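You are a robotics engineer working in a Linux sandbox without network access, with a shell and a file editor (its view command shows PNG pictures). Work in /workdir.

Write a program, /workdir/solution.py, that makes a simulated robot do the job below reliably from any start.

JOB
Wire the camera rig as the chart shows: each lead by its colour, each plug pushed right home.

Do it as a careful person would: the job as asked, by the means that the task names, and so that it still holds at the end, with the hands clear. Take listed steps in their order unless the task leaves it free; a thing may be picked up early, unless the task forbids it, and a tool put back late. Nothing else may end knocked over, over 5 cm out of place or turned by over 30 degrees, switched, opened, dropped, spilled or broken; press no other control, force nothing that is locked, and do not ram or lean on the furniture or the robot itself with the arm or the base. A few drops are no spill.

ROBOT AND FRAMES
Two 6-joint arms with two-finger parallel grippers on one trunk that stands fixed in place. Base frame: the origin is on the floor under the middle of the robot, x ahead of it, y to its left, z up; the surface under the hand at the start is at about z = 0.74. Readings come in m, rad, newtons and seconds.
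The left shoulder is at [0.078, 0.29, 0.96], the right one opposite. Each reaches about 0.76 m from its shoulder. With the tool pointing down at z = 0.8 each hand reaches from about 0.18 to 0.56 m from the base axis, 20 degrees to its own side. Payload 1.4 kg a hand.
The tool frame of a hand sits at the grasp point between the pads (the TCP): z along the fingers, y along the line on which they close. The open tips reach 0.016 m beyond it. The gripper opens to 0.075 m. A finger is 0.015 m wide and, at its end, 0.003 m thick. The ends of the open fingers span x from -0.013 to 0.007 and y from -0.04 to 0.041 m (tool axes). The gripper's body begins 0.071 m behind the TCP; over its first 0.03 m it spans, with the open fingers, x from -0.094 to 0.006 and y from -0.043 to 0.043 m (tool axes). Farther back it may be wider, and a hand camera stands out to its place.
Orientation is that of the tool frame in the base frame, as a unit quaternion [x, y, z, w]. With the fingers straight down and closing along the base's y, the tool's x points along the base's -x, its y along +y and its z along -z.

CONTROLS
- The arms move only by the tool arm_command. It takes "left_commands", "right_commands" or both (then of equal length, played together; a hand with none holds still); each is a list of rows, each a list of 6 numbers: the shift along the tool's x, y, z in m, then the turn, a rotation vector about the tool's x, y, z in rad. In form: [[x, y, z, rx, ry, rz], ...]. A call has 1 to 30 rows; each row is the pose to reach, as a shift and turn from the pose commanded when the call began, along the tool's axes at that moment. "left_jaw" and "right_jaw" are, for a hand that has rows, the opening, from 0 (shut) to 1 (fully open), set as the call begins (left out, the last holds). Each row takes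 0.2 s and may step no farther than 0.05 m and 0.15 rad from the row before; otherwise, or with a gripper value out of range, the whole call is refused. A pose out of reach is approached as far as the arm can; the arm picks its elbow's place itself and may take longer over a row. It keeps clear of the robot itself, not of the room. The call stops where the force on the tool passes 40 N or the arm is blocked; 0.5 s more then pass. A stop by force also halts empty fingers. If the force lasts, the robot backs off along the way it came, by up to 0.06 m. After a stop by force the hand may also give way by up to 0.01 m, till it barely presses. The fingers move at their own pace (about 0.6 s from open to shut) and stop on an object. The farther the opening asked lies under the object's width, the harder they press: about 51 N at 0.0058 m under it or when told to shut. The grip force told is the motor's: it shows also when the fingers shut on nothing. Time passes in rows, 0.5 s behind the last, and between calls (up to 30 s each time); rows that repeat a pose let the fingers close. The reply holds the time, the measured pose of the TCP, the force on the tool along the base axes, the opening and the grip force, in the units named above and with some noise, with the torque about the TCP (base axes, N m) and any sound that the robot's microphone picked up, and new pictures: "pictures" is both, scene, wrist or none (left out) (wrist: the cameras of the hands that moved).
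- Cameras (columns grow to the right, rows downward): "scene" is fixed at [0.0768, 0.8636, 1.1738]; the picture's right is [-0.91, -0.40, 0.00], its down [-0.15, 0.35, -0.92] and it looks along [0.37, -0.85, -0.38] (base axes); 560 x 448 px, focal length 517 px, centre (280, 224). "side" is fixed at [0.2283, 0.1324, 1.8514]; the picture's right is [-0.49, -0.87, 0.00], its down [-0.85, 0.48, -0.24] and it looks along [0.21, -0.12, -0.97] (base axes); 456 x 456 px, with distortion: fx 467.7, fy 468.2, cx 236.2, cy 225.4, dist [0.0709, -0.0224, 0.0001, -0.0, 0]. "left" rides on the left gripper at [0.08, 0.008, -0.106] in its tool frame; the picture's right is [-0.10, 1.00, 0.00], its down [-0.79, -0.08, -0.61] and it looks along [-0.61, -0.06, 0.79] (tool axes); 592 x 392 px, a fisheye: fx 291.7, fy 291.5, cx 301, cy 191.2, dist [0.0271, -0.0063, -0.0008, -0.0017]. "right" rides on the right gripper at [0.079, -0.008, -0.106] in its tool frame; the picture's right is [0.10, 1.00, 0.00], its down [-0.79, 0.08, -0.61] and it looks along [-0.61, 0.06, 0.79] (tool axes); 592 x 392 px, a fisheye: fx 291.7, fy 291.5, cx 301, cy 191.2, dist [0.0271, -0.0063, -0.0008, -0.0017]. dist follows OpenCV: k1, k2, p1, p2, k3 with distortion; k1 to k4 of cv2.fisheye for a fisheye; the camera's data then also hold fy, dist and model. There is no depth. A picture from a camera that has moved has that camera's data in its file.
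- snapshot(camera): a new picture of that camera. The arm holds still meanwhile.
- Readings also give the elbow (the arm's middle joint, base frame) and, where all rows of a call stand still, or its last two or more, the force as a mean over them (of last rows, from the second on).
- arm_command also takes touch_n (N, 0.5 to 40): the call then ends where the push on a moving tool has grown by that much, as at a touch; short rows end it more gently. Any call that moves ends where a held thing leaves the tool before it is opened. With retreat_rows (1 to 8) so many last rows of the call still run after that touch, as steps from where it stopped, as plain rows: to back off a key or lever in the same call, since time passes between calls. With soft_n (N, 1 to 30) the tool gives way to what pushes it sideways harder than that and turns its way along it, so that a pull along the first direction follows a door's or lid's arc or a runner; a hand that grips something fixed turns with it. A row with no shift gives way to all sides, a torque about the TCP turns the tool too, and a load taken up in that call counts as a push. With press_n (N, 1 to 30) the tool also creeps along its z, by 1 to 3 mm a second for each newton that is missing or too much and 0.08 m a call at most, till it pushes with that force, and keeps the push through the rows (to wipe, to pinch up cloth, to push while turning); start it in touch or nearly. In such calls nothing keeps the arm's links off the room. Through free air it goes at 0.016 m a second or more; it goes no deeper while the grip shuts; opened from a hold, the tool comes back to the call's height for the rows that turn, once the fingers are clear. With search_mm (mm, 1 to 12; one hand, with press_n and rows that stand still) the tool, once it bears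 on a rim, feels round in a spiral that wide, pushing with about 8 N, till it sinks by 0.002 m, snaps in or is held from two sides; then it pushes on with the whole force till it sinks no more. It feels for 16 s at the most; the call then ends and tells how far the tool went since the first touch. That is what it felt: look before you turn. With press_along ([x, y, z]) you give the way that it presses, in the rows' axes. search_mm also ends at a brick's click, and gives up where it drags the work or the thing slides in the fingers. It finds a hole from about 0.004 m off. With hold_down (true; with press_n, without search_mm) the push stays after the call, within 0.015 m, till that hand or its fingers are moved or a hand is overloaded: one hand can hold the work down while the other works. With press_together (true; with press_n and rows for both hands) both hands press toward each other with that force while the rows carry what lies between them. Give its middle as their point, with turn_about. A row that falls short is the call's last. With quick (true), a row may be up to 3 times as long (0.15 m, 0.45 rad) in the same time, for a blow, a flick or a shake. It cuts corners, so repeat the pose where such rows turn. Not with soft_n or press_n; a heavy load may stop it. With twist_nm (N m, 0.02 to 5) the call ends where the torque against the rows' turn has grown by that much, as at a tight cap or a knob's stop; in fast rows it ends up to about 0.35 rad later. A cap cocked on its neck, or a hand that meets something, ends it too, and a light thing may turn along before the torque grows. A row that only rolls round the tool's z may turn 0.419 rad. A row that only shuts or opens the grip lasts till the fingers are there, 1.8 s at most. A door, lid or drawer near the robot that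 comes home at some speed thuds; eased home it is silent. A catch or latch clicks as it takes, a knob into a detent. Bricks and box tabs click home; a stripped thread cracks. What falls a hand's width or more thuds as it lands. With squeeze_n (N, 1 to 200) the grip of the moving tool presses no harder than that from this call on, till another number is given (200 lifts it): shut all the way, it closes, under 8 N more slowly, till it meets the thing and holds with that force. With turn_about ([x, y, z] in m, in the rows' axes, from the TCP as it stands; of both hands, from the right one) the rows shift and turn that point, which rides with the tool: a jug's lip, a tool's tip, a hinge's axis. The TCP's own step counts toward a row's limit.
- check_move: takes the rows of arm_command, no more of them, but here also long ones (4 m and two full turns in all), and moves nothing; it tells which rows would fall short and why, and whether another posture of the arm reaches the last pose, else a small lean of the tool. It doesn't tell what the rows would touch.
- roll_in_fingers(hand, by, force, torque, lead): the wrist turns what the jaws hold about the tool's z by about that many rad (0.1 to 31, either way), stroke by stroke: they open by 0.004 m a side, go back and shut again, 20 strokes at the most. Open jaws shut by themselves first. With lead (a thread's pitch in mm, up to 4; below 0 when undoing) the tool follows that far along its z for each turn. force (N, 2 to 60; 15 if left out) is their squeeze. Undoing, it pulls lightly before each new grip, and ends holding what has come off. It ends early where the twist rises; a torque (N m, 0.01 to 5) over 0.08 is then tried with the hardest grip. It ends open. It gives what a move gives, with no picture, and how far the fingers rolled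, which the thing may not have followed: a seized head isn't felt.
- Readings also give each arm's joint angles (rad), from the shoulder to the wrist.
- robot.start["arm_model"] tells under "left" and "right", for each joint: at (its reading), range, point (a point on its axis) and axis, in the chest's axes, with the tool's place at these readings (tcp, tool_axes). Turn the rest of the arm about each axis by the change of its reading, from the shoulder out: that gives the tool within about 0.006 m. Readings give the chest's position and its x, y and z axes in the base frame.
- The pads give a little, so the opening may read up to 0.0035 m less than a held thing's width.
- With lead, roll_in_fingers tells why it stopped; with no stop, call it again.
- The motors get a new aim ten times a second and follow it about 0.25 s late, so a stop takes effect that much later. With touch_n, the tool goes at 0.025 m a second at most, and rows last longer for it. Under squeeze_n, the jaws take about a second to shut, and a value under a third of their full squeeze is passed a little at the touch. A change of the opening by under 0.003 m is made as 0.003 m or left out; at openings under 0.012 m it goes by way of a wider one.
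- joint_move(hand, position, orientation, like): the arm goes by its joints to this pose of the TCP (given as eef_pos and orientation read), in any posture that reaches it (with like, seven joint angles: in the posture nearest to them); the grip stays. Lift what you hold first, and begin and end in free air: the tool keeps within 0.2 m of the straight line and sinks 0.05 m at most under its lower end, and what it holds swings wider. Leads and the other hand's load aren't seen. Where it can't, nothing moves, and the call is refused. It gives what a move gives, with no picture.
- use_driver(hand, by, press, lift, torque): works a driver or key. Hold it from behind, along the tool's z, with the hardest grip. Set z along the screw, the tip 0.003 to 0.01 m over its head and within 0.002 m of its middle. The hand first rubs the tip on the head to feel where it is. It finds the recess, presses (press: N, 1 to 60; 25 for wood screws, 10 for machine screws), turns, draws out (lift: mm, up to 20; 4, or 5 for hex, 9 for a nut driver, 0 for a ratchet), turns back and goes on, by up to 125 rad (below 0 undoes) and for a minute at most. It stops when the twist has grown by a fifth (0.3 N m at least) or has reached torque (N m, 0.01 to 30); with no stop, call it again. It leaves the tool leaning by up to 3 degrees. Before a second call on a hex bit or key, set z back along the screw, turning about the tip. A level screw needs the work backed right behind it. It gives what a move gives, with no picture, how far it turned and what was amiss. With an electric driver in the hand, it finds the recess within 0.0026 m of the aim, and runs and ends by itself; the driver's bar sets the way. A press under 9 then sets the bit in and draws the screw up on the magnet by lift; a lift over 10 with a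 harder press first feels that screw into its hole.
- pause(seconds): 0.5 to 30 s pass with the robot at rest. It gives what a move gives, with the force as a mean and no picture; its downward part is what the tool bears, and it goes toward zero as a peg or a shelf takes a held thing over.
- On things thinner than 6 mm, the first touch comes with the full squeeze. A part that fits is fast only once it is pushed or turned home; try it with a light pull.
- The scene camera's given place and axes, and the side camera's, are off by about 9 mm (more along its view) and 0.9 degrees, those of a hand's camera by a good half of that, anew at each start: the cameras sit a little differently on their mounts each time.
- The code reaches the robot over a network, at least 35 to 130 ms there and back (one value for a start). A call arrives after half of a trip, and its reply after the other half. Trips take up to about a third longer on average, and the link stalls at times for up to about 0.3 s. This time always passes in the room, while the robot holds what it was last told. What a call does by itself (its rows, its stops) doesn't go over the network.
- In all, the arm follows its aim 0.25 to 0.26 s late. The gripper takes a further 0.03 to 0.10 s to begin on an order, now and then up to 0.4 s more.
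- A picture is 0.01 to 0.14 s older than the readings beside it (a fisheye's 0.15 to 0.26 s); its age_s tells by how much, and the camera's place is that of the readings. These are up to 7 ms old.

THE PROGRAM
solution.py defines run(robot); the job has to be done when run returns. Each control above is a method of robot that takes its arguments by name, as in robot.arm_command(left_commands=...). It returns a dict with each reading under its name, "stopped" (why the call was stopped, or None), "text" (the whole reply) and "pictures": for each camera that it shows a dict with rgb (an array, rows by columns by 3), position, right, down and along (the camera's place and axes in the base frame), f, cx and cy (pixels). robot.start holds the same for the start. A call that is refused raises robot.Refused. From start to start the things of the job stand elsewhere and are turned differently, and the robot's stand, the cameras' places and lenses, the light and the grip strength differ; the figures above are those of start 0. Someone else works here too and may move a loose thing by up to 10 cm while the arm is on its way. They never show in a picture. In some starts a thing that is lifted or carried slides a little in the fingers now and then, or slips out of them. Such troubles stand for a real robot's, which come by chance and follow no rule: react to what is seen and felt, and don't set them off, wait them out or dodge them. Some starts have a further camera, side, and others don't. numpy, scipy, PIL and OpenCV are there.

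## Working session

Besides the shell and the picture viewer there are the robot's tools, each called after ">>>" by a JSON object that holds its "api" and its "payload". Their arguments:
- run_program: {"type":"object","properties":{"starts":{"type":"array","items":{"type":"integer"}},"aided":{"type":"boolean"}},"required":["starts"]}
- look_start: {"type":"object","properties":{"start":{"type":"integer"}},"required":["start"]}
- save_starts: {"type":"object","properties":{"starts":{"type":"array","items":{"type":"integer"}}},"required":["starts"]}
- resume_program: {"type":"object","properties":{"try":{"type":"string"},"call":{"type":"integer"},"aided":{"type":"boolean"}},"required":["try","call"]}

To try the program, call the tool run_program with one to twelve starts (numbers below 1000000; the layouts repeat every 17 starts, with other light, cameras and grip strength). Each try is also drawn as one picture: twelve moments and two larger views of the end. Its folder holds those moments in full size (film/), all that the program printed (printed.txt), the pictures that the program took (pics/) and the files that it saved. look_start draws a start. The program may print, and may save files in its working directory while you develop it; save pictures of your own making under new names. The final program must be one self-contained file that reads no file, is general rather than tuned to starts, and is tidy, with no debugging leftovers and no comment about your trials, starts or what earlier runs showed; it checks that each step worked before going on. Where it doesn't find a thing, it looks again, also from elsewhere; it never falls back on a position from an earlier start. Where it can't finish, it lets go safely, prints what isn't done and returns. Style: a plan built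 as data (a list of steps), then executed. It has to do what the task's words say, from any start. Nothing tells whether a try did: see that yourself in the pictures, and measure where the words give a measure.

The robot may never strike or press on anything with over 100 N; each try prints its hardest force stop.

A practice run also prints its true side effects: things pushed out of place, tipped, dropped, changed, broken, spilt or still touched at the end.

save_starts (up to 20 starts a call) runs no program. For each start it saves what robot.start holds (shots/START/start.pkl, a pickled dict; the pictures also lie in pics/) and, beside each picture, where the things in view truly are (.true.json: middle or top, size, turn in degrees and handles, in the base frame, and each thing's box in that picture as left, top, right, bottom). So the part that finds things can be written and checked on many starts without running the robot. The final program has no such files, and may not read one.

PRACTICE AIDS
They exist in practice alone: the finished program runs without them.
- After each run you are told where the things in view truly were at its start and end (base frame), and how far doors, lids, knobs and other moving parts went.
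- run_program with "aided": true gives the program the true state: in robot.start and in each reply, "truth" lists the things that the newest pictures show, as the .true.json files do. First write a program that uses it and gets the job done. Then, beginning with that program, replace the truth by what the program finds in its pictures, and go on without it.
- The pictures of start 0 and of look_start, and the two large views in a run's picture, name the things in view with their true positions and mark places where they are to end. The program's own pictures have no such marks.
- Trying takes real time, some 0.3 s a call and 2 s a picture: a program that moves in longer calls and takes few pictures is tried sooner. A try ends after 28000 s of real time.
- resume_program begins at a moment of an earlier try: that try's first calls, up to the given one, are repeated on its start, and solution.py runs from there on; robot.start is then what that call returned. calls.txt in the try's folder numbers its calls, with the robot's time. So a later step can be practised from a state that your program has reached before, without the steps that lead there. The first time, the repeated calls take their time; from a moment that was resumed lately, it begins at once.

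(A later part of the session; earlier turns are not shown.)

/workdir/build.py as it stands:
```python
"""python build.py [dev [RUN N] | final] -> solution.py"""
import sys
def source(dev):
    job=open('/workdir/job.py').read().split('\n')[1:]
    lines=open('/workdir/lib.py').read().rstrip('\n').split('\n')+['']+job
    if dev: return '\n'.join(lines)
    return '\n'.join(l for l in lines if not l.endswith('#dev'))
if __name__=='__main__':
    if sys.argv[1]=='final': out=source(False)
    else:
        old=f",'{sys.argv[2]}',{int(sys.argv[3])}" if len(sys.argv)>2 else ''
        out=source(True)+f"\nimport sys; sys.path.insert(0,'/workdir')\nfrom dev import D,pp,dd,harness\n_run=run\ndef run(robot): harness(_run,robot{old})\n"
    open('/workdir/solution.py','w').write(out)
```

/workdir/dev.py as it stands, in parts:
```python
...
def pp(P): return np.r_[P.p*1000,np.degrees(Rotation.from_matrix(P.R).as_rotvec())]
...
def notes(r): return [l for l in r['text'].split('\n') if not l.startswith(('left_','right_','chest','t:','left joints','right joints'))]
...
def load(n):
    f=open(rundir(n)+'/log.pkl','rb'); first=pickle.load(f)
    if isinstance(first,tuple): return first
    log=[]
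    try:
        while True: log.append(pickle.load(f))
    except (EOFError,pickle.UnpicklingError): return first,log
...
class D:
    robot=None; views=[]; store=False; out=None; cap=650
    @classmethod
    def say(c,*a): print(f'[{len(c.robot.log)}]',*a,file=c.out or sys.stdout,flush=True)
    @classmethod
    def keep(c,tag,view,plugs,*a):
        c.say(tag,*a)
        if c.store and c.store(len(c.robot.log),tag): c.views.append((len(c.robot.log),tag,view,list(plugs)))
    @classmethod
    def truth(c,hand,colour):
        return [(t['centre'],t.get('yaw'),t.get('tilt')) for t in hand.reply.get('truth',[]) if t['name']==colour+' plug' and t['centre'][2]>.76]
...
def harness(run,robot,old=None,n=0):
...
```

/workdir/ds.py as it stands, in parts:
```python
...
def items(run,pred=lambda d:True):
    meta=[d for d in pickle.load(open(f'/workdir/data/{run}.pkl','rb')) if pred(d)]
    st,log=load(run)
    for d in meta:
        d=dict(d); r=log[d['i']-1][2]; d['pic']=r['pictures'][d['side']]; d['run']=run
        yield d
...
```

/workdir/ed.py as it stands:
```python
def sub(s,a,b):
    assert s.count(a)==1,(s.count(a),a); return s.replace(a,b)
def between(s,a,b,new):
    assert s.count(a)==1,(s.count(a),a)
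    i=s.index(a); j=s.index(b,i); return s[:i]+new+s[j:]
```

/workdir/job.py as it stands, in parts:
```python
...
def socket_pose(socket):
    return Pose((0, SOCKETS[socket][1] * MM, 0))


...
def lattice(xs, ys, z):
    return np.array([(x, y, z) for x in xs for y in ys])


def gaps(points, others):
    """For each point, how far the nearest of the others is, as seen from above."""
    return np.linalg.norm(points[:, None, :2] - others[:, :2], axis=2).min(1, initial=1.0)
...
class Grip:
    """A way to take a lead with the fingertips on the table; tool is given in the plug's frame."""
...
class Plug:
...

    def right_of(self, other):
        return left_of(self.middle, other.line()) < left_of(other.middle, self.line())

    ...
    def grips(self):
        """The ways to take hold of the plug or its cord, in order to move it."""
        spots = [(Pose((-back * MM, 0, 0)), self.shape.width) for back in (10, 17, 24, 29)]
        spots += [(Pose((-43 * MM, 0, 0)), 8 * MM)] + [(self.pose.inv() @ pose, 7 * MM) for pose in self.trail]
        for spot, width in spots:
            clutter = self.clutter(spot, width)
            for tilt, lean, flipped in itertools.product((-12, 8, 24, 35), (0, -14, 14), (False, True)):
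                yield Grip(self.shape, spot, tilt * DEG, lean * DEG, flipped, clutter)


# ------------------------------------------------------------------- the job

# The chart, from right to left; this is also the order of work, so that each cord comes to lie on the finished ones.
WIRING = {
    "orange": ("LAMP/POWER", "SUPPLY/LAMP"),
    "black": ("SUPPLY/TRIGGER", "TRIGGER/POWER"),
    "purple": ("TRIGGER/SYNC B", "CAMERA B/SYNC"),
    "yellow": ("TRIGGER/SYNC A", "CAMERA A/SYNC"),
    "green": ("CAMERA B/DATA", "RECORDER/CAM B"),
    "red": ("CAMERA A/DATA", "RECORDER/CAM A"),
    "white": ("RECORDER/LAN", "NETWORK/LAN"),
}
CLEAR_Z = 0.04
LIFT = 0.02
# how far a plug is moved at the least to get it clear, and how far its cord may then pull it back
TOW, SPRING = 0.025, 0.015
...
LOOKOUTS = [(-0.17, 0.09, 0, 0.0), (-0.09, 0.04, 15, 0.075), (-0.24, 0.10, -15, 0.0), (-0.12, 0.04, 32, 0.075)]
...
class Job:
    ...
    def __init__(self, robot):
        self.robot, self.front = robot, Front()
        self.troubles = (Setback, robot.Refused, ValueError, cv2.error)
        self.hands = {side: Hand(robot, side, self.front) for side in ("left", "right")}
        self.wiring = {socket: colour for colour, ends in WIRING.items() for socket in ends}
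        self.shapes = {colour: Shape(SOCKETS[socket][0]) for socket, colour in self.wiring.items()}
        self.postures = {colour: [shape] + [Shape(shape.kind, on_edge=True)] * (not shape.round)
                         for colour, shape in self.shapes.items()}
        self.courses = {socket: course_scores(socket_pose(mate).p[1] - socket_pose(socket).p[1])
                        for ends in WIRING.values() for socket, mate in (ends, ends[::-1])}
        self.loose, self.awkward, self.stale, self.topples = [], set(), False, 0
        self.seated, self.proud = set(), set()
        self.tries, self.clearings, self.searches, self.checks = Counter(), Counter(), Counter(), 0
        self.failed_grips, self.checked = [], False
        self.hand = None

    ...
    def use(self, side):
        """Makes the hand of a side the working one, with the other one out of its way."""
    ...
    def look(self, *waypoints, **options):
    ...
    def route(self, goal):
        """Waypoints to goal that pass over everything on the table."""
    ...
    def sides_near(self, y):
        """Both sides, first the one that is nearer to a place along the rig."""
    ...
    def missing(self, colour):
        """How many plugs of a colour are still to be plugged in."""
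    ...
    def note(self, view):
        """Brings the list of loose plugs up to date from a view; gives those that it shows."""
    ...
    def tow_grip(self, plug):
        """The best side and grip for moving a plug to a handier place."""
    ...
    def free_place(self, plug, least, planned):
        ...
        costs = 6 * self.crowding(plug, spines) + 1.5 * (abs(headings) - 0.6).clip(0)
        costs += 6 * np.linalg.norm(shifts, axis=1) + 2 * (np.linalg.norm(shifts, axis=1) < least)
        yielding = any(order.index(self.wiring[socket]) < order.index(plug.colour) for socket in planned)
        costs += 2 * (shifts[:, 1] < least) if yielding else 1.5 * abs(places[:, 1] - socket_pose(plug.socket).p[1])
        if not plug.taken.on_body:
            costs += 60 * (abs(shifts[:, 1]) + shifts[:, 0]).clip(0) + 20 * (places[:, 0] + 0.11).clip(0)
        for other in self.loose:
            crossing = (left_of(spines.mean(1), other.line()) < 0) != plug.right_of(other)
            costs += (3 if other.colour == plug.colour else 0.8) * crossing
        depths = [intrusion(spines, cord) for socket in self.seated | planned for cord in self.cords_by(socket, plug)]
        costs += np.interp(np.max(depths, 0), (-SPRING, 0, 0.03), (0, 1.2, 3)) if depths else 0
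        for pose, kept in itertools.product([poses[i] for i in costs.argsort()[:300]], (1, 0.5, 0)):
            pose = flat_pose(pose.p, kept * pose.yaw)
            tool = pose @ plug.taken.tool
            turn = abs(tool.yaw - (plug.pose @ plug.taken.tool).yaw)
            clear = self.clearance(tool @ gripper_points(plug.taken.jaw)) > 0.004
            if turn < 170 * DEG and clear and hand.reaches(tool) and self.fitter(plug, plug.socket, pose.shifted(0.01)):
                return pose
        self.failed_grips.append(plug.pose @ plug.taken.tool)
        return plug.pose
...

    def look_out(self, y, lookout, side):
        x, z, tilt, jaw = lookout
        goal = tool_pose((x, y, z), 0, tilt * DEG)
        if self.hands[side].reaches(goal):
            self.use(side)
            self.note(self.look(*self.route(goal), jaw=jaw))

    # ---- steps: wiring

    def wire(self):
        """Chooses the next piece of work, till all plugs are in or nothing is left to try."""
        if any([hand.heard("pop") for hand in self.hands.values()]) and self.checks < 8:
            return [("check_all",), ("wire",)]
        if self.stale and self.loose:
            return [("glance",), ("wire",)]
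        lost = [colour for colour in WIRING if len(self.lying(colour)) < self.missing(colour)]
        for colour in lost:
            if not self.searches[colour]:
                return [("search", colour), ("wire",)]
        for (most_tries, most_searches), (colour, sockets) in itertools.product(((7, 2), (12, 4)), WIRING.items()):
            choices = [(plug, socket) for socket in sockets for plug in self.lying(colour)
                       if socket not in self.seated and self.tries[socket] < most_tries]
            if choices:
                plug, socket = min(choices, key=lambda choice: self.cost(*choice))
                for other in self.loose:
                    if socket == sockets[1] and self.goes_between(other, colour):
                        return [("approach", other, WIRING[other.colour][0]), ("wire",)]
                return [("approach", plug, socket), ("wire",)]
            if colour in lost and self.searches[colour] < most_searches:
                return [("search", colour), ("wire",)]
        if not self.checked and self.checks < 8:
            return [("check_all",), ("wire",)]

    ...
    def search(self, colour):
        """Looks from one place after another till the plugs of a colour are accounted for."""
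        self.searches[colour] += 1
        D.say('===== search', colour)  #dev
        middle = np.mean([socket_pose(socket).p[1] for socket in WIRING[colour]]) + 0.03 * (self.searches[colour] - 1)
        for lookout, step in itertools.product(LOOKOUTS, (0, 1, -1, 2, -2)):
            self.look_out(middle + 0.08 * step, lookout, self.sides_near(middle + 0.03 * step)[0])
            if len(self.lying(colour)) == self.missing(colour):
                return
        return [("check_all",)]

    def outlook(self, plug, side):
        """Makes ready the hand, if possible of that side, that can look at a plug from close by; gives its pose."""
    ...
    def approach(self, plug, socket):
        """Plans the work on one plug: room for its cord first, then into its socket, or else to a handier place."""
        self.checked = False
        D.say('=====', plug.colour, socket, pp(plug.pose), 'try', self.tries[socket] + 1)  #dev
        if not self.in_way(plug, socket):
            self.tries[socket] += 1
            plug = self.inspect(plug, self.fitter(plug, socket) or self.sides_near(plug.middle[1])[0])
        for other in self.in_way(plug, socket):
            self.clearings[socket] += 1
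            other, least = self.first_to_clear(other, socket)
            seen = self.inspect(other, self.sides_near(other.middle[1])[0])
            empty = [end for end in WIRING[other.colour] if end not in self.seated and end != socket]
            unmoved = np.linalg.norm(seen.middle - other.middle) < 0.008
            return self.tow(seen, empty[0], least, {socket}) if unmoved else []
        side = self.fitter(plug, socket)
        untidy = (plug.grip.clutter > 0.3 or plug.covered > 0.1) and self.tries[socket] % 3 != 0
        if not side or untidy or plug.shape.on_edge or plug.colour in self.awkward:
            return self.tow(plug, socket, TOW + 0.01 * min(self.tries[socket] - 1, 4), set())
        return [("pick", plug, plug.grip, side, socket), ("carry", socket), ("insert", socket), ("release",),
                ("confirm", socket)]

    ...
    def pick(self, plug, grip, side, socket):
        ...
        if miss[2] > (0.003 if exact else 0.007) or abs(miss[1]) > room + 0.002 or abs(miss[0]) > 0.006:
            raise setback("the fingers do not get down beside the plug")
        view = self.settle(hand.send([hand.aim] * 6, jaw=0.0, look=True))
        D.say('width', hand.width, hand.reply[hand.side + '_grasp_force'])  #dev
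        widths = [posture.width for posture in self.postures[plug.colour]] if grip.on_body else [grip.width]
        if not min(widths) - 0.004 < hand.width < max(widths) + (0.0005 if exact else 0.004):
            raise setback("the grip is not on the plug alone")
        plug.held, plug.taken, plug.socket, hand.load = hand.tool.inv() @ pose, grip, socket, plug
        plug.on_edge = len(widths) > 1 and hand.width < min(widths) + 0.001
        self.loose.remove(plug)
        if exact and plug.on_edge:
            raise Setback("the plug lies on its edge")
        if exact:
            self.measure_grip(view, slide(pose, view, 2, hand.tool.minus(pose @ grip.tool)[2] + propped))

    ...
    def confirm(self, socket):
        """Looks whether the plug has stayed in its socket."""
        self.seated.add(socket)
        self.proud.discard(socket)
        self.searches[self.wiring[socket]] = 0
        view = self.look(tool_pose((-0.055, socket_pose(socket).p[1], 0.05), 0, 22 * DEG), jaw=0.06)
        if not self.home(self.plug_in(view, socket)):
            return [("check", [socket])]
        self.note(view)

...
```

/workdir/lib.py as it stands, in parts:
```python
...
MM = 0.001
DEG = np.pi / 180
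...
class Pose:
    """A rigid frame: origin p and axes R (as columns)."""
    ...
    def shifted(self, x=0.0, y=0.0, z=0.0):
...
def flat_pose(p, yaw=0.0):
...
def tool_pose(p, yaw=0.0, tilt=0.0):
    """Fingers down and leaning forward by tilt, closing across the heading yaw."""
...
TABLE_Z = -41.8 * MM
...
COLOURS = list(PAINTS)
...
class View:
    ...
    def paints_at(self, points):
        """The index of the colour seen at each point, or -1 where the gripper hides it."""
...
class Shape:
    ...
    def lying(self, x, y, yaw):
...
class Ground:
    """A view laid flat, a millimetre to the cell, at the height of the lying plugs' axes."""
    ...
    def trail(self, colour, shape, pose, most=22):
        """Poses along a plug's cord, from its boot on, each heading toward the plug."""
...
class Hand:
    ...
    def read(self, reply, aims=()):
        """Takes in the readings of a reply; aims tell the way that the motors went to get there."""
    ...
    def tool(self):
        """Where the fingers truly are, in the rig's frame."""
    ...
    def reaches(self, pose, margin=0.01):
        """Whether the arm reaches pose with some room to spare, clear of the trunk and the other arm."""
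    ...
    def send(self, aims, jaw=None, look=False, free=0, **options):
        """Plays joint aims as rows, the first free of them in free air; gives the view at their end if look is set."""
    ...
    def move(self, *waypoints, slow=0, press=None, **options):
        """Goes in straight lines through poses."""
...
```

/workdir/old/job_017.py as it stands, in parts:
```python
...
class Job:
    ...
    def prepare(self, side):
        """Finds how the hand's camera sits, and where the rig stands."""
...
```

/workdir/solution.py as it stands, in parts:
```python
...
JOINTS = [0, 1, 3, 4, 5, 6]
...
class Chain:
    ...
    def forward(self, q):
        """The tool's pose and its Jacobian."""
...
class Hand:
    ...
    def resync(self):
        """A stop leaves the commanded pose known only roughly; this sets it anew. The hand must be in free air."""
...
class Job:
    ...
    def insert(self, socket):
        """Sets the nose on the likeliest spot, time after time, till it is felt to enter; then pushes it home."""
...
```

```bash
cd /workdir && cp job.py old/job44.py && cp lib.py old/lib44.py && cat > e45.py <<'EOF'
from ed import sub
s=open('job.py').read()
s=sub(s,'''    def right_of(self, other):
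''','''    def fouls(self, other, pose=None):
        """Whether this plug or the first of its cord, as it lies or at pose, crosses the other end of its lead."""
        neck = (pose or self.pose) @ lattice(np.arange(-90, 9, 4) * MM, (0,), 0)
        return other is not self and other.colour == self.colour and gaps(neck, other.line(10)).min() < 0.005

    def right_of(self, other):
''')
s=sub(s,'''                yield Grip(self.shape, spot, tilt * DEG, lean * DEG, flipped, clutter)
''','''                yield Grip(self.shape, spot, tilt * DEG, lean * DEG, flipped, clutter)


class Strand(Plug):
    """A run of cord on the table, taken as the trail of a plug that need not be there."""

    @classmethod
    def all_in(cls, view, colour, shape):
        """The runs of a colour that lead away from the rig, where hanging cords have come down to the table."""
        ground, boot = Ground(view), Pose((shape.length + shape.boot, 0, 0))
        line = lattice((-0.16,), view.camera.p[1] + np.arange(-0.1, 0.1, 0.002), TABLE_Z + 3 * MM)
        strands = [cls(colour, shape, shape.lying(x, y, yaw) @ boot, 0.0, ground)
                   for x, y, _ in line[view.paints_at(line) == COLOURS.index(colour)] for yaw in (-0.6, 0, 0.6)]
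        return [strand for strand in strands if len(strand.trail) > 6]

    def grips(self):
        return (grip for grip in super().grips() if grip.spot.p[0] < -0.055 and grip.tilt < 10 * DEG)
''')
s=sub(s,'''        self.tries, self.clearings, self.searches, self.checks = Counter(), Counter(), Counter(), 0
        self.failed_grips, self.checked = [], False
''','''        self.tries, self.clearings, self.searches, self.draws = Counter(), Counter(), Counter(), Counter()
        self.failed_grips, self.checks, self.checked = [], 0, False
''')
s=sub(s,'''            costs += (3 if other.colour == plug.colour else 0.8) * crossing
''','''            costs += (3 if other.colour == plug.colour else 0.8) * crossing
        for mate in self.lying(plug.colour):
            costs += [4 * plug.fouls(mate, flat_pose(place, heading)) for place, heading in zip(places, headings)]
''')
s=sub(s,'''    def look_out(self, y, lookout, side):
        x, z, tilt, jaw = lookout
        goal = tool_pose((x, y, z), 0, tilt * DEG)
        if self.hands[side].reaches(goal):
            self.use(side)
            self.note(self.look(*self.route(goal), jaw=jaw))
''','''    def look_out(self, y, lookout, side):
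        """Notes the plugs that are seen from a lookout; gives the view, or None if the hand does not get there."""
        x, z, tilt, jaw = lookout
        goal = tool_pose((x, y, z), 0, tilt * DEG)
        if self.hands[side].reaches(goal):
            self.use(side)
            view = self.look(*self.route(goal), jaw=jaw)
            self.note(view)
            return view
''')
s=sub(s,"itertools.product(((7, 2), (12, 4)), WIRING.items())","itertools.product(((7, 4), (12, 6)), WIRING.items())")
s=sub(s,'''            if colour in lost and self.searches[colour] < most_searches:
                return [("search", colour), ("wire",)]
''','''            if colour in lost and self.searches[colour] < most_searches:
                return [("draw_out" if self.draws[colour] < self.searches[colour] - 1 else "search", colour), ("wire",)]
''')
s=sub(s,'''        middle = np.mean([socket_pose(socket).p[1] for socket in WIRING[colour]]) + 0.03 * (self.searches[colour] - 1)
''','''        middle = np.mean([socket_pose(socket).p[1] for socket in WIRING[colour]])
        middle += 0.03 * ((self.searches[colour] - 1) % 3)
''')
s=sub(s,'''                return
        return [("check_all",)]
''','''                return
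        return [("check", [socket]) for socket in WIRING[colour]]

    def draw_out(self, colour):
        """Plans to draw a lead back by its cord, since a plug that is not on the table may lie on the seated ones."""
        right, left = WIRING[colour]
        empty, way = (right, -1) if left in self.seated else (left, 1)
        way *= (-1) ** self.draws[colour]
        self.draws[colour] += 1
        ys = np.linspace(socket_pose(right).p[1] - 0.06, socket_pose(left).p[1] + 0.06, 4)
        views = filter(None, [self.look_out(y, LOOKOUTS[0], self.sides_near(y)[0]) for y in ys])
        strands = [strand for view in views for strand in Strand.all_in(view, colour, self.shapes[colour])]
        D.say('===== draw', colour, way, [(round(s.trail[2].p[1] * 1e3), round(s.pose.yaw, 1), len(s.trail)) for s in strands])  #dev
        if strands and len(self.lying(colour)) < self.missing(colour):
            strand = max(strands, key=lambda strand: way * strand.trail[2].p[1] + MM * len(strand.trail))
            side, grip = self.tow_grip(strand)
            D.say('strand', side, pp(strand.pose @ grip.spot), round(grip.tilt / DEG), round(grip.clutter, 2))  #dev
            return [("pick", strand, grip, side, empty), ("draw", way), ("release",)]

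    def draw(self, way):
        """Draws the held cord back and to one side, in a grip so light that a cord which is held fast slides in it."""
        hand = self.hand
        goals = [hand.tool.shifted(-by, way * by / 3, 0.004) for by in (0.09, 0.07, 0.05)]
        goal = next(filter(hand.reaches, goals), goals[-1])
        hand.move(hand.tool.shifted(z=0.016), goal.shifted(z=0.012), goal, slow=3, squeeze_n=3)
        D.say('drawn', pp(hand.tool), hand.width, hand.force, hand.reply[hand.side + '_grasp_force'])  #dev
        hand.send([hand.aim] * 2, jaw=0.012, squeeze_n=200)
''')
s=sub(s,'''        untidy = (plug.grip.clutter > 0.3 or plug.covered > 0.1) and self.tries[socket] % 3 != 0
        if not side or untidy or plug.shape.on_edge or plug.colour in self.awkward:
''','''        untidy = plug.grip.clutter > 0.3 or plug.covered > 0.1 or any(map(plug.fouls, self.loose))
        if not side or untidy and self.tries[socket] % 3 or plug.shape.on_edge or plug.colour in self.awkward:
''')
s=sub(s,'''        plug.on_edge = len(widths) > 1 and hand.width < min(widths) + 0.001
        self.loose.remove(plug)
''','''        plug.on_edge = len(widths) > 1 and hand.width < min(widths) + 0.001
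        self.loose = [other for other in self.loose if other is not plug]
''')
s=sub(s,'''        self.searches[self.wiring[socket]] = 0
''','''        self.searches[self.wiring[socket]] = self.draws[self.wiring[socket]] = 0
''')
s=sub(s,'''            ("wire",)]
    while plan''','''            ("wire",)]
    if D.prepare: plan = D.prepare(job, plan)  #dev
    while plan''')
open('job.py','w').write(s)
s=open('dev.py').read()
s=sub(s,"out=None; cap=650","out=None; cap=650; prepare=None")
open('dev.py','w').write(s)
EOF
python e45.py && python build.py dev && cat runs/044_start414/pics/357_left.json | head -c 900; echo; sed -n '305,335p' runs/044_start414/calls.txt | tr '\n' ';'; ls runs/044_start414/pics | grep png | sed -n '1,40p' | tr '\n' ' '
```

```text
{"position": [0.3018, 0.1961, 0.9921], "right": [0.0708, 0.9974, -0.0079], "down": [0.8348, -0.0549, 0.5479], "along": [0.546, -0.0454, -0.8365], "f": 291.7, "cx": 301.0, "cy": 191.2, "fy": 291.5, "dist": [0.0271, -0.0063, -0.0008, -0.0017], "model": "fisheye", "age_s": 0.177}
305 765.8 s arm_command;306 768.5 s arm_command;307 772.1 s arm_command;308 775.0 s arm_command;309 778.4 s arm_command;310 781.8 s arm_command;311 785.4 s arm_command;312 788.3 s arm_command;313 791.9 s arm_command;314 795.0 s arm_command;315 798.5 s arm_command;316 801.1 s arm_command;317 804.0 s arm_command;318 807.8 s arm_command;319 810.7 s arm_command;320 814.1 s arm_command;321 817.6 s arm_command;322 822.1 s arm_command;323 826.2 s arm_command;324 828.5 s arm_command;325 831.7 s arm_command;326 834.9 s arm_command;327 836.4 s arm_command;328 838.1 s arm_command;329 841.2 s arm_command;330 844.2 s arm_command;331 846.9 s arm_command;332 850.3 s arm_command;333 853.2 s arm_command;334 856.9 s arm_command;335 858.9 s arm_command;000_left.png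 000_right.png 000_scene.png 000_side.png 002_left.png 004_left.png 005_left.png 006_left.png 008_left.png 009_left.png 010_left.png 012_left.png 014_left.png 017_right.png 019_right.png 020_right.png 021_right.png 023_right.png 024_right.png 025_right.png 027_right.png 028_right.png 030_right.png 031_right.png 033_right.png 034_right.png 035_right.png 037_right.png 038_right.png 039_right.png 044_right.png 045_right.png 047_right.png 048_right.png 050_right.png 051_right.png 052_right.png 054_right.png 055_right.png 057_right.png 
```

```bash
cd /workdir && awk '{printf "%s:%.1f ", $1, $2-p; p=$2}' runs/044_start414/calls.txt | tr ' ' '\n' | sed -n '236,312p' | tr '\n' ' '; cat build.py | tail -5
```

```text
236:3.0 237:1.3 238:2.0 239:2.1 240:1.6 241:1.3 242:1.1 243:1.0 244:0.8 245:1.4 246:2.6 247:3.1 248:4.6 249:3.4 250:2.5 251:2.1 252:3.5 253:1.2 254:1.2 255:1.1 256:1.6 257:4.3 258:3.2 259:3.3 260:3.5 261:2.5 262:2.0 263:3.1 264:1.2 265:1.2 266:1.2 267:1.6 268:3.4 269:3.0 270:3.4 271:3.6 272:2.4 273:2.1 274:3.1 275:1.2 276:1.2 277:1.2 278:1.6 279:3.2 280:3.2 281:4.2 282:4.4 283:4.1 284:2.5 285:2.0 286:6.9 287:1.3 288:3.0 289:1.3 290:1.3 291:3.0 292:1.3 293:1.2 294:3.0 295:1.4 296:1.3 297:2.9 298:1.3 299:2.0 300:1.3 301:1.2 302:1.0 303:1.3 304:4.6 305:2.2 306:2.7 307:3.6 308:2.9 309:3.4 310:3.4 311:3.6 312:2.9     if sys.argv[1]=='final': out=source(False)
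    else:
        old=f",'{sys.argv[2]}',{int(sys.argv[3])}" if len(sys.argv)>2 else ''
        out=source(True)+f"\nimport sys; sys.path.insert(0,'/workdir')\nfrom dev import D,pp,dd,harness\n_run=run\ndef run(robot): harness(_run,robot{old})\n"
    open('/workdir/solution.py','w').write(out)
```

>>> {"api": "save_starts", "payload": {"starts": [414]}}

```text
shots/414: start.pkl, pics/000_scene.true.json, pics/000_right.true.json, pics/000_left.true.json, pics/000_side.true.json
```

```bash
cd /workdir && cat > fresh.py <<'EOF'
"""python fresh.py START [python for after the look round]: a dev solution.py that starts afresh in a resumed state"""
import sys
from build import source
extra=sys.argv[2] if len(sys.argv)>2 else 'pass'
open('/workdir/solution.py','w').write(source(True)+f'''
import sys,pickle; sys.path.insert(0,'/workdir')
from dev import D,pp,dd,harness
_run=run
def run(robot):
    live=robot.start
    def prepare(job,plan):
        for hand in job.hands.values():
            hand.q=hand.motors=np.array(live[hand.side+"_joint angles"])[JOINTS]; hand.read(live)
            hand.aim,hand.commanded,hand.adrift=hand.motors,hand.chain.forward(hand.motors)[0],True
            hand.resync()
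        def extra():
            {extra}
        job.extra=extra
        return [("park","left"),("park","right"),("calibrate","left"),("calibrate","right"),("check_all",),("survey","left"),("extra",),("wire",)]
    D.prepare=prepare
    def first(rec):
        rec.start=pickle.load(open('/workdir/shots/{sys.argv[1]}/start.pkl','rb')); _run(rec)
    harness(first,robot)
''')
EOF
python fresh.py 414 "job.seated.add('CAMERA B/SYNC'); job.proud.clear(); job.searches['green']=2; D.cap=len(job.robot.log)+110" && python -m py_compile solution.py && echo ok
```

```text
ok
```

>>> {"api": "resume_program", "payload": {"try": "044_start414", "call": 306, "aided": false}}

```text
start 414: the program ran to its end; ended at 1144 s after 137 calls; force stops 0; side effects: none; picture: runs/046_start414/film.png
truly, at the start (base frame, m): white lead middle [0.382, 0.366, 0.743]; white plug middle [0.503, 0.366, 0.747], turned -102.0 degrees; white plug middle [0.492, 0.317, 0.747], turned -102.0 degrees; red lead middle [0.363, 0.26, 0.743]; red plug middle [0.482, 0.25, 0.746], turned -107.0 degrees; red plug middle [0.467, 0.202, 0.746], turned -107.0 degrees; green lead middle [0.337, 0.05, 0.743]; green plug middle [0.431, 0.123, 0.746], turned -66.0 degrees; green plug middle [0.452, 0.078, 0.746], turned -65.0 degrees; yellow lead middle [0.279, 0.023, 0.746]; yellow plug middle [0.397, 0.013, 0.747], turned -106.0 degrees; yellow plug middle [0.385, -0.042, 0.746], turned -114.0 degrees; purple lead middle [0.382, -0.143, 0.747]; purple plug middle [0.472, -0.075, 0.747], turned 133.0 degrees; purple plug middle [0.497, -0.112, 0.746], turned 102.0 degrees; black lead middle [0.392, -0.214, 0.744]
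truly, at the end (base frame, m): white lead middle [0.382, 0.366, 0.743]; white plug middle [0.503, 0.366, 0.747], turned -102.0 degrees; white plug middle [0.492, 0.317, 0.747], turned -102.0 degrees; red lead middle [0.411, 0.182, 0.762]; red plug middle [0.523, 0.245, 0.781], turned -90.0 degrees; red plug middle [0.523, 0.121, 0.781], turned -90.0 degrees; green lead middle [0.46, 0.122, 0.761]; green plug middle [0.523, 0.195, 0.781], turned -90.0 degrees; green plug middle [0.523, 0.016, 0.781], turned -90.0 degrees; yellow lead middle [0.465, 0.046, 0.768]; yellow plug middle [0.525, 0.078, 0.781], turned -90.0 degrees; yellow plug middle [0.525, -0.098, 0.781], turned -91.0 degrees; purple lead middle [0.426, -0.104, 0.766]; purple plug middle [0.525, -0.026, 0.781], turned 91.0 degrees; purple plug middle [0.525, -0.143, 0.781], turned 90.0 degrees; black lead middle [0.418, -0.192, 0.761]
137 calls 1 setbacks; Not plugged in: RECORDER/LAN, NETWORK/LAN
```

```bash
cd /workdir && grep -v "\] \(land\|push\|grip\|seat\|    at\|cal\|rig\)" runs/046_start414/out.txt | cut -c1-210 | sed -n '1,90p'; cat raw.py
```

```text
[21] note 23 [ 1.2  0.9 -2.7  0.9 -0.2 -0.2] re(-69,238,-0 s1.36 c0.02 v0.00 t20) re(-58,285,-2 s1.36 c0.03 v0.00 t22) wh(-32,316,-11 s1.28 c0.19 v0.00 t22) wh(-21,365,-10 s1.25 c0.00 v0.00 t16)
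[22] note 17 [ 0.2 -0.3  1.3 -0.2 -0.3  0.2] re(-69,238,-1 s1.39 c0.06 v0.00 t19) re(-58,285,-2 s1.32 c0.06 v0.00 t21) wh(-22,365,-11 s1.30 c0.00 v0.00 t22)
[23] note 13 [ 0.6 -1.2  0.4 -0.6 -0.3  0.2] re(-69,238,-1 s1.17 c0.01 v0.00 t21) wh(-22,365,-11 s1.30 c0.00 v0.00 t22)
[24] note 14 [ 0.4 -0.9  0.5 -0.4 -0.2  0.1] re(-58,286,-3 s1.27 c0.15 v0.00 t22) re(-69,239,-2 s1.31 c0.00 v0.00 t22) wh(-24,310,-15 s0.99 c0.25 v0.00 t22)
[26] note 21 [ 0.5  0.7 -2.4 -0.8 -0.4 -0.1] re(-69,238,0 s1.36 c0.00 v0.00 t22)
[28] note 24 [-0.1  0.8 -2.6  0.9 -0.1 -0.3] re(-69,237,-0 s1.36 c0.01 v0.00 t21) re(-58,285,-2 s1.35 c0.00 v0.00 t22) wh(-32,316,-11 s1.26 c0.19 v0.00 t22) wh(-21,365,-10 s1.23 c0.00 v0.00 t15)
[29] note 21 [-0.1  0.3  0.5 -0.2 -0.1  0.1] re(-69,238,-1 s1.32 c0.05 v0.00 t19) re(-58,285,-2 s1.33 c0.03 v0.00 t22) wh(-32,316,-11 s1.20 c0.09 v0.00 t22) wh(-22,365,-11 s1.25 c0.00 v0.00 t22)
[30] note 17 [ 0.5  0.1  0.4 -0.3 -0.2  0.1] reE(-62,287,-1 s0.86 c0.20 v0.00 t20) wh(-22,365,-11 s1.09 c0.00 v0.00 t22) wh(-32,316,-11 s1.28 c0.00 v0.00 t22)
[30] ===== draw green 1 [(3, np.float64(-0.0), 8), (3, np.float64(0.6), 8), (3, np.float64(-0.0), 8), (3, np.float64(0.6), 22), (45, np.float64(-0.6), 9), (45, np.float64(-0.0), 9), (45, np.float64(-0.6), 8), (
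[30] strand left [-194.9   40.1  -38.8    0.0    0.0   28.6] 8 0.0
[31] pick 12 [-1.0  1.2 -1.7  0.6  0.2 -0.1] plug [-123.7   19.9  -35.8    0.0    0.0  -34.4] 0.92 off [-1.9  1.1 20.8  0.3  0.4  0.1] [ 0.2 -0.1  0.7]
[32] pick 6 [-0.5  0.3 -0.3  0.1  0.0 -0.0] plug [-123.7   19.9  -35.8    0.0    0.0  -34.4] 1.0 off [-0.7  0.6 -3.1  0.2  0.2  0.0] [-0.2  0.0  3.4]
[32] pick 6 [-0.5  0.3 -0.3  0.1  0.0 -0.0] plug [-123.7   19.9  -35.8    0.0    0.0  -34.4] 1.0 off [-0.7  0.6 -3.1  0.2  0.2  0.0] [-0.2  0.0  3.4]
[33] width 0.0024 59.3
[34] drawn [-234.1   48.7  -17.7  -44.6  160.6   -4.0] 0.0036 [ 4.7 -0.9  0.5] 6.0
[39]   !! arm_command ['heard: pop']
[39] note 15 [ 1.3 -0.7  0.1 -0.6 -0.5  0.0] re(-58,285,-2 s1.35 c0.06 v0.00 t20) wh(-32,316,-11 s1.34 c0.00 v0.00 t22)
[40] note 14 [ 0.9 -1.7 -0.1 -0.5 -0.3  0.1] gr(-75,185,103 s0.74 c0.00 v0.00 t12) wh(-22,365,-11 s1.28 c0.00 v0.00 t22)
[47]   !! arm_command ['heard: thud', 'stopped in row 13 (left hand): the held thing left the tool; the commanded pose is now the']
[49] ===== green CAMERA B/DATA [-74.8 185.2 -35.8   0.0   0.0 102.9] try 1
[51] note 20 [ 0.6 -0.4  1.2 -0.3 -0.3  0.0] 
[51] SETBACK approach the plug is not where it was
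[55] note 21 [ 0.8  0.2 -0.1 -0.1 -0.4  0.1] gr(-153,-53,-125 s1.19 c0.00 v0.00 t22) re(-58,285,-2 s1.35 c0.06 v0.00 t21) wh(-32,316,-11 s1.32 c0.00 v0.00 t22)
[56] note 13 [ 0.2 -0.4  0.3 -0.3 -0.0  0.2] re(-58,286,-3 s1.16 c0.08 v0.00 t22) re(-69,239,-1 s1.22 c0.07 v0.00 t22)
[56] ===== green CAMERA B/DATA [-152.9  -53.3  -35.9   -0.0   -0.0 -125.1] try 2
[58] note 11 [ 0.5 -1.9 -2.7 -0.8 -0.1  0.1] gr(-71,-68,-60 s0.89 c0.00 v0.00 t18) gr(-153,-57,-124 s1.22 c0.00 v0.00 t16)
[58] tow green right [-153.1  -57.2  -35.9   -0.0   -0.0 -124.5] [-24.0   0.0   0.0   0.0   0.0   0.0] 24 True lean 0 0.0
[58] parting [-1.6  1.1 -0.0]
[59] pick 5 [0.0 0.0 0.0 0.0 0.0 0.0] plug [-150.8  -55.3  -39.3    0.2   -0.0 -124.4] 0.79 off [-0.7 -2.7 18.2 -0.1 -0.0 -0.2] [-1.5 -0.4  0.8]
[60] pick 0 [0.0 0.0 0.0 0.0 0.0 0.0] plug [-151.5  -56.0  -38.7    0.4    0.1 -124.3] 0.78 off [ 3.0  0.0  1.0 -0.2  0.1 -0.3] [-1.1 -0.6  5.1]
[60] pick 0 [0.0 0.0 0.0 0.0 0.0 0.0] plug [-152.2  -57.2  -37.7    0.0   -0.2 -124.3] 0.74 off [ 3.7  1.1  0.2  0.1 -0.1 -0.4] [-1.1 -0.6  5.1]
[61] width 0.0159 58.8
[61] put down [-134.0    6.8  -35.8    0.0    0.0  -35.6]
[61] way [-152.2  -32.5  -33.7] snared top -15
[67] note 11 [-0.3 -0.0 -2.1 -0.4 -0.1 -0.1] gr(-136,-16,-71 s1.26 c0.00 v0.00 t22) gr(-84,-48,-75 s1.24 c0.15 v0.00 t2)
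[69] note 23 [ 0.0  0.3 -1.7  0.7 -0.1 -0.1] gr(-135,-17,-71 s1.32 c0.00 v0.00 t22) gr(-84,-48,-75 s1.24 c0.26 v0.00 t8) re(-69,237,-0 s1.35 c0.00 v0.00 t21) re(-58,285,-1 s1.36 c0.05 v0.00 t22) wh(-32,316,-10 
[71] note 24 [-0.4  1.0  0.8  0.2 -0.3 -0.0] gr(-136,-18,-72 s1.27 c0.00 v0.00 t22) re(-69,237,0 s1.35 c0.00 v0.00 t22) re(-58,285,-2 s1.30 c0.00 v0.00 t21)
[71] ===== green CAMERA B/DATA [-83.8 -47.7 -35.8   0.0   0.0 -74.6] try 3
[73] note 18 [-1.3  0.5 -1.2  0.5  0.2  0.0] gr(-81,-53,-72 s0.70 c0.05 v0.04 t7)
[74] parting [-30.4  -9.9  -0.0]
[75] pick 9 [ 1.3 -0.4 -1.2  0.2 -0.2 -0.3] plug [-81.2 -53.0 -40.2   0.0  -0.4 -75.3] 0.77 off [-4.6 -2.1 17.6 -0.1  1.3  3.1] [-2.6 -1.6  0.3]
[75] parting [-30.9  -8.1  -0.0]
[76] pick 7 [ 0.1  0.1  0.0  0.0 -0.1 -0.1] plug [-81.8 -50.0 -38.7  -0.1  -0.6 -77.1] 0.81 off [-4.3 -5.3 14.0 -0.0  1.0  2.4] [-2.5 -1.2  1.0]
[76] parting [-25.3  -5.8  -0.0]
[77] pick 7 [ 0.2 -0.0  0.1  0.0 -0.1 -0.1] plug [-82.0 -49.6 -38.5   0.0  -0.8 -78.0] 0.94 off [-3.7 -3.0 14.4 -0.3  2.0  2.3] [-3.3 -1.6  0.4]
[77] parting [-25.4  -5.4  -0.0]
[78] pick 10 [-0.3  0.3 -0.5  0.0 -0.1  0.0] plug [-81.6 -49.7 -38.7   0.0  -0.5 -78.9] 0.85 off [-4.4 -1.0 14.9 -0.3  2.1  3.3] [-3.6 -1.9  0.9]
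[79] pick 8 [-0.4 -1.0  0.4 -0.2  0.1 -0.1] plug [-81.3 -50.1 -39.4  -0.1  -0.8 -79.2] 0.89 off [-3.8 -0.4 13.8  0.1  2.2  3.2] [-0.2  1.0  7.1]
[80] pick 7 [ 0.3  0.0 -0.2  0.0 -0.1 -0.0] plug [-84.2 -50.1 -39.2  -0.0  -0.5 -80.2] 0.86 off [ 2.5  0.5  7.0 -0.1  1.6  4.1] [-0.6  0.2  3.4]
[81] pick 8 [-0.1 -0.2 -0.5 -0.0 -0.0  0.0] plug [-85.6 -51.7 -40.0  -0.1  -0.7 -80.9] 0.83 off [-1.7 -0.5  3.0 -0.2  2.9  4.7] [-1.1 -0.3  4.0]
[81] pick 8 [-0.1 -0.2 -0.5 -0.0 -0.0  0.0] plug [-86.5 -46.1 -37.3   0.4   0.1 -80.5] 0.67 off [-0.6 -6.0 -0.1 -1.0  2.6  4.4] [-1.1 -0.3  4.0]
[82] pick 6 [ 0.0 -0.1 -0.2  0.0 -0.0 -0.0] plug [-85.9 -50.8 -39.3  -0.1  -0.7 -80.6] 0.9 off [0.6 1.5 2.5 0.0 3.2 4.2] [-0.2  0.1  3.8]
[82] pick 6 [ 0.0 -0.1 -0.2  0.0 -0.0 -0.0] plug [-86.8 -46.2 -37.1   0.1   0.2 -80.3] 0.66 off [ 1.5 -2.9 -0.0 -0.6  2.6  4.0] [-0.2  0.1  3.8]
[83] width 0.0159 59.2
[83] held 6 [ 0.3 -0.8  0.8  2.4  0.6 -0.1] 0.68 0.88 nominal [-2.1  0.0  0.6 -0.0  2.7 -0.0]
[83] way [-83.6 -46.8 -32.7] snared top 20
[87]   !! arm_command ['heard: snap']
[91] note 25 [-0.5 -0.1  0.9 -0.1  0.0 -0.1] 
[92] note 25 [-0.1  0.8  0.5 -0.1 -0.1 -0.4] gr(-139,-29,-72 s1.30 c0.00 v0.00 t22) re(-69,237,-0 s1.33 c0.00 v0.00 t22) re(-58,285,-1 s1.32 c0.00 v0.00 t22)
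[94] note 20 [ 0.8 -0.5  0.8 -0.3 -0.3  0.1] gr(-138,-28,-71 s1.28 c0.00 v0.00 t22) re(-69,237,-0 s1.33 c0.05 v0.00 t21) re(-58,285,-2 s1.35 c0.05 v0.00 t22) wh(-32,316,-10 s1.27 c0.35 v0.00 t22) wh(-21,365,-10
[94] ===== green RECORDER/CAM B [-138.2  -27.9  -35.9    0.0    0.0  -71.2] try 1
[95] note 0 [0.0 0.0 0.0 0.0 0.0 0.0] gr(-137,-31,-71 s1.29 c0.00 v0.00 t7)
[96] pick 10 [-0.5  0.0 -0.9  0.4  0.0 -0.1] plug [-136.8  -31.6  -40.2    0.1   -0.4  -71.4] 0.99 off [-0.9  1.1 24.4  0.7  0.3  0.3] [-0.1  0.0  0.7]
[97] pick 7 [-0.4  0.4 -0.3  0.1  0.0 -0.0] plug [-137.0  -32.0  -40.5    0.1   -0.4  -71.3] 0.94 off [0.5 0.4 1.4 0.4 0.1 0.2] [-1.1  1.0  4.6]
[97] pick 7 [-0.4  0.4 -0.3  0.1  0.0 -0.0] plug [-137.6  -29.6  -39.2    0.4    0.1  -71.2] 0.84 off [ 1.2 -2.0 -0.1 -0.1 -0.1  0.0] [-1.1  1.0  4.6]
[98] width 0.0159 59.2
[98] held 4 [ 0.1 -0.2  0.5 -0.1 -0.1  0.1] 0.92 0.92 nominal [-3.2  0.1  0.5  0.1 -0.0  0.1]
[98] way [-135.5  -29.1  -34.7]  top 18
[103]   !! arm_command ['heard: snap']
[107] note 20 [-0.0 -0.7  0.8 -0.1 -0.2 -0.0] wh(-32,316,-11 s1.31 c0.00 v0.00 t3) wh(-21,365,-10 s1.15 c0.00 v0.00 t6)
[108] note 18 [ 1.0  0.4  0.1  0.0 -0.4  0.1] re(-58,285,-2 s1.33 c0.07 v0.00 t21) wh(-32,316,-11 s1.30 c0.00 v0.00 t22)
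[109] note 10 [ 0.3 -0.2  0.2 -0.2 -0.1  0.3] re(-69,238,-2 s1.26 c0.07 v0.00 t22) re(-57,286,-3 s1.21 c0.07 v0.00 t22)
[109] ===== red CAMERA A/DATA [-68.8 238.4 -35.8   0.0   0.0  -2.2] try 1
[110] note 19 [-0.3 -0.9 -0.5  0.0  0.1 -0.1] re(-58,285,-2 s1.34 c0.07 v0.00 t7) re(-69,238,-1 s1.34 c0.05 v0.00 t6) wh(-32,316,-11 s1.29 c0.01 v0.00 t12) wh(-22,365,-11 s1.05 c0.00 v0.00 t14)
[111] pick 20 [ 0.1  0.2 -0.6  0.0  0.1 -0.0] plug [-67.2 237.9 -37.6  -0.1  -0.7  -1.2] 0.97 off [-1.6  1.2 23.2  0.2  0.9  0.1] [0.1 0.4 0.4]
[112] pick 15 [-0.0 -0.1 -0.2  0.0 -0.0 -0.1] plug [-67.9 238.0 -37.1  -0.1  -1.0  -1.3] 0.9 off [ 0.8  0.5 -0.4  0.2  1.2  0.2] [-2.2  0.2  5.5]
[112] pick 15 [-0.0 -0.1 -0.2  0.0 -0.0 -0.1] plug [-66.1 238.0 -38.0  -0.1  -1.4  -1.1] 0.88 off [-0.9  0.6  0.7  0.2  1.6 -0.0] [-2.2  0.2  5.5]
[113] width 0.0159 58.7
[113] held 15 [-0.1 -0.1  1.1 -0.0 -3.1 -0.3] 0.61 0.96 nominal [ 0.4 -0.1  1.0  0.0 -3.1 -0.3]
[113] way [-66.2 237.8 -32.9]  top 20
[117]   !! arm_command ['heard: snap']
[121] note 21 [ 0.2 -0.2  0.9  0.0 -0.1 -0.0] re(-54,293,36 s1.37 c0.00 v0.00 t1) wh(-32,316,-10 s1.19 c0.44 v0.00 t2)
[122] note 13 [ 1.0  0.2  0.3 -0.1 -0.4  0.2] wh(-21,365,-11 s1.34 c0.02 v0.00 t22) wh(-33,316,-11 s1.39 c0.13 v0.00 t22)
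[123] note 10 [ 0.2 -0.7  0.3 -0.2 -0.1  0.2] re(-55,295,36 s1.31 c0.00 v0.00 t22)
[123] ===== red RECORDER/CAM A [-54.9 294.6 -35.8   0.0   0.0  35.7] try 1
[124] note 9 [-0.4 -0.8 -0.3 -0.1  0.1 -0.1] re(-55,294,36 s1.32 c0.03 v0.00 t6) wh(-32,316,-11 s1.35 c0.21 v0.00 t20)
[125] pick 4 [0.0 0.0 0.0 0.0 0.0 0.0] plug [-53.2 294.7 -36.9   0.0  -0.8  35.7] 0.99 off [-0.0 -0.8 24.0 -0.3  0.6 -0.0] [0.5 0.0 0.7]
[126] pick 0 [0.0 0.0 0.0 0.0 0.0 0.0] plug [-54.0 295.0 -36.9   0.0  -0.7  36.1] 0.98 off [ 0.7 -1.2  0.4 -0.3  1.0 -0.5] [-1.6 -0.0  5.6]
[126] pick 0 [0.0 0.0 0.0 0.0 0.0 0.0] plug [-54.0 295.0 -36.9   0.0  -0.7  36.1] 0.98 off [ 0.7 -1.2  0.3 -0.3  1.0 -0.5] [-1.6 -0.0  5.6]
[127] width 0.0159 58.8
"""python raw.py RUN.START:call,call ... [-s scale] [-c cols] [-k crop]: raw pictures"""
import sys
from dev import *
from mont import mont
a=sys.argv[1:]; opt={'-s':'1','-c':'3','-k':'None'}
for k in opt:
    if k in a: i=a.index(k); opt[k]=a[i+1]; del a[i:i+2]
ims=[];lab=[];crop=eval(opt['-k']); sc=float(opt['-s'])
for x in a:
    run,calls=x.split(':'); st,log=load(run)
    for c in map(int,calls.split(',')):
        while not log[c-1][2]['pictures']: c+=1
        for p in unpack(log[c-1][2])['pictures'].values():
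            im=np.rot90(p['rgb'],2); im=np.clip(im*(110/max(np.median(im),30)),0,255).astype(np.uint8)
            if crop: im=im[crop[1]:crop[3],crop[0]:crop[2]]
            ims.append(cv2.resize(im,None,fx=sc,fy=sc,interpolation=cv2.INTER_CUBIC)); lab.append(f'{run} {c}')
mont(ims,int(opt['-c']),'v/a.png',lab)
```

```bash
cd /workdir && python raw.py 46.414:28,31,32,33,38,39,40,41,43,45,46,48 -s 0.6 -c 4; python - <<'EOF'
import sys; sys.path.insert(0,'/workdir')
from dev import *
st,log=load('46.414')
for i in range(30,49):
    m,k,r=log[i]; print(i+1,m,{a:(len(b) if isinstance(b,list) else b) for a,b in k.items()},r['left_gripper_width'],r['left_grasp_force'],np.array(r['left_eef_pos'])*1e3,r['left_contact_force'],[n[:100] for n in notes(r) if 'so far' not in n and 'pic' not in n])
EOF
```

```text
31 arm_command {'pictures': 'wrist', 'left_jaw': 0.22666666666666668, 'left_commands': 11} 0.0171 0.0 [343.0  43.9 781.4] [-0.2, -0.6, 0.0] []
32 arm_command {'pictures': 'wrist', 'left_commands': 9} 0.0168 0.1 [344.1  43.1 757.4] [0.2, 0.1, 3.7] []
33 arm_command {'pictures': 'wrist', 'left_jaw': 0.0, 'left_commands': 6} 0.0024 59.3 [345.4  42.5 757.1] [0.5, 0.2, 3.1] []
34 arm_command {'pictures': 'none', 'squeeze_n': 3, 'left_commands': 24} 0.0036 6.0 [307.4  52.9 767.3] [3.8, -0.4, 0.8] []
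35 arm_command {'pictures': 'none', 'squeeze_n': 200, 'left_jaw': 0.16, 'left_commands': 2} 0.012 1.8 [304.9  54.3 767.2] [3.5, -0.4, 1.6] []
36 arm_command {'pictures': 'none', 'left_commands': 3} 0.0117 0.5 [308.6  52.7 767.3] [0.7, 0.6, 0.1] []
37 arm_command {'pictures': 'none', 'left_jaw': 0.32933333333333337, 'left_commands': 3} 0.0249 0.3 [309.6  52.7 767.3] [-0.3, 0.2, -0.1] []
38 arm_command {'pictures': 'none', 'left_commands': 3} 0.0249 0.5 [306.5  49.4 828.1] [1.8, -0.2, 0.3] []
39 arm_command {'pictures': 'wrist', 'left_jaw': 0.0, 'left_commands': 9} 0.0009 59.5 [374.8 243.7 876.2] [-1.1, -1.6, -0.8] ['heard: pop']
40 arm_command {'pictures': 'wrist', 'left_jaw': 0.0, 'left_commands': 5} 0.0009 58.9 [379.5 317.8 874.0] [-0.2, -4.8, -0.9] []
41 arm_command {'pictures': 'wrist', 'left_jaw': 0.0, 'left_commands': 7} 0.0009 58.8 [517.0 306.4 846.7] [-1.5, 0.0, -0.9] []
42 arm_command {'pictures': 'wrist', 'left_jaw': 0.0, 'left_commands': 8} 0.0009 58.8 [519.0 108.8 849.4] [-2.5, 0.5, -0.4] []
43 arm_command {'pictures': 'wrist', 'left_jaw': 0.0, 'left_commands': 6} 0.0009 59.0 [506.5   2.5 842.7] [1.8, -0.6, -1.1] []
44 arm_command {'pictures': 'wrist', 'left_jaw': 0.0, 'left_commands': 3} 0.0009 59.2 [503.2  -6.6 845.7] [-0.6, -0.6, 0.3] []
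45 arm_command {'pictures': 'wrist', 'left_jaw': 0.0, 'left_commands': 5} 0.0009 58.9 [522.4  60.4 853.8] [-3.2, 1.6, -0.3] []
46 arm_command {'pictures': 'wrist', 'left_jaw': 0.0, 'left_commands': 3} 0.0009 58.8 [502.0  61.0 838.1] [1.3, 0.1, -0.7] []
47 arm_command {'pictures': 'none', 'left_commands': 13} 0.0 45.1 [323.3 412.6 970.9] [-0.6, 0.3, -0.3] ['heard: thud', 'stopped in row 13 (left hand): the held thing left the tool; the commanded pose is now the measured ']
48 arm_command {'pictures': 'wrist', 'right_jaw': 0.0, 'right_commands': 13} 0.0 45.3 [323.4 412.9 970.8] [-0.4, 0.5, 0.4] []
49 arm_command {'pictures': 'wrist', 'right_jaw': 0.0, 'right_commands': 8} 0.0 45.5 [323.4 412.8 970.8] [0.9, 0.1, -0.2] []
```

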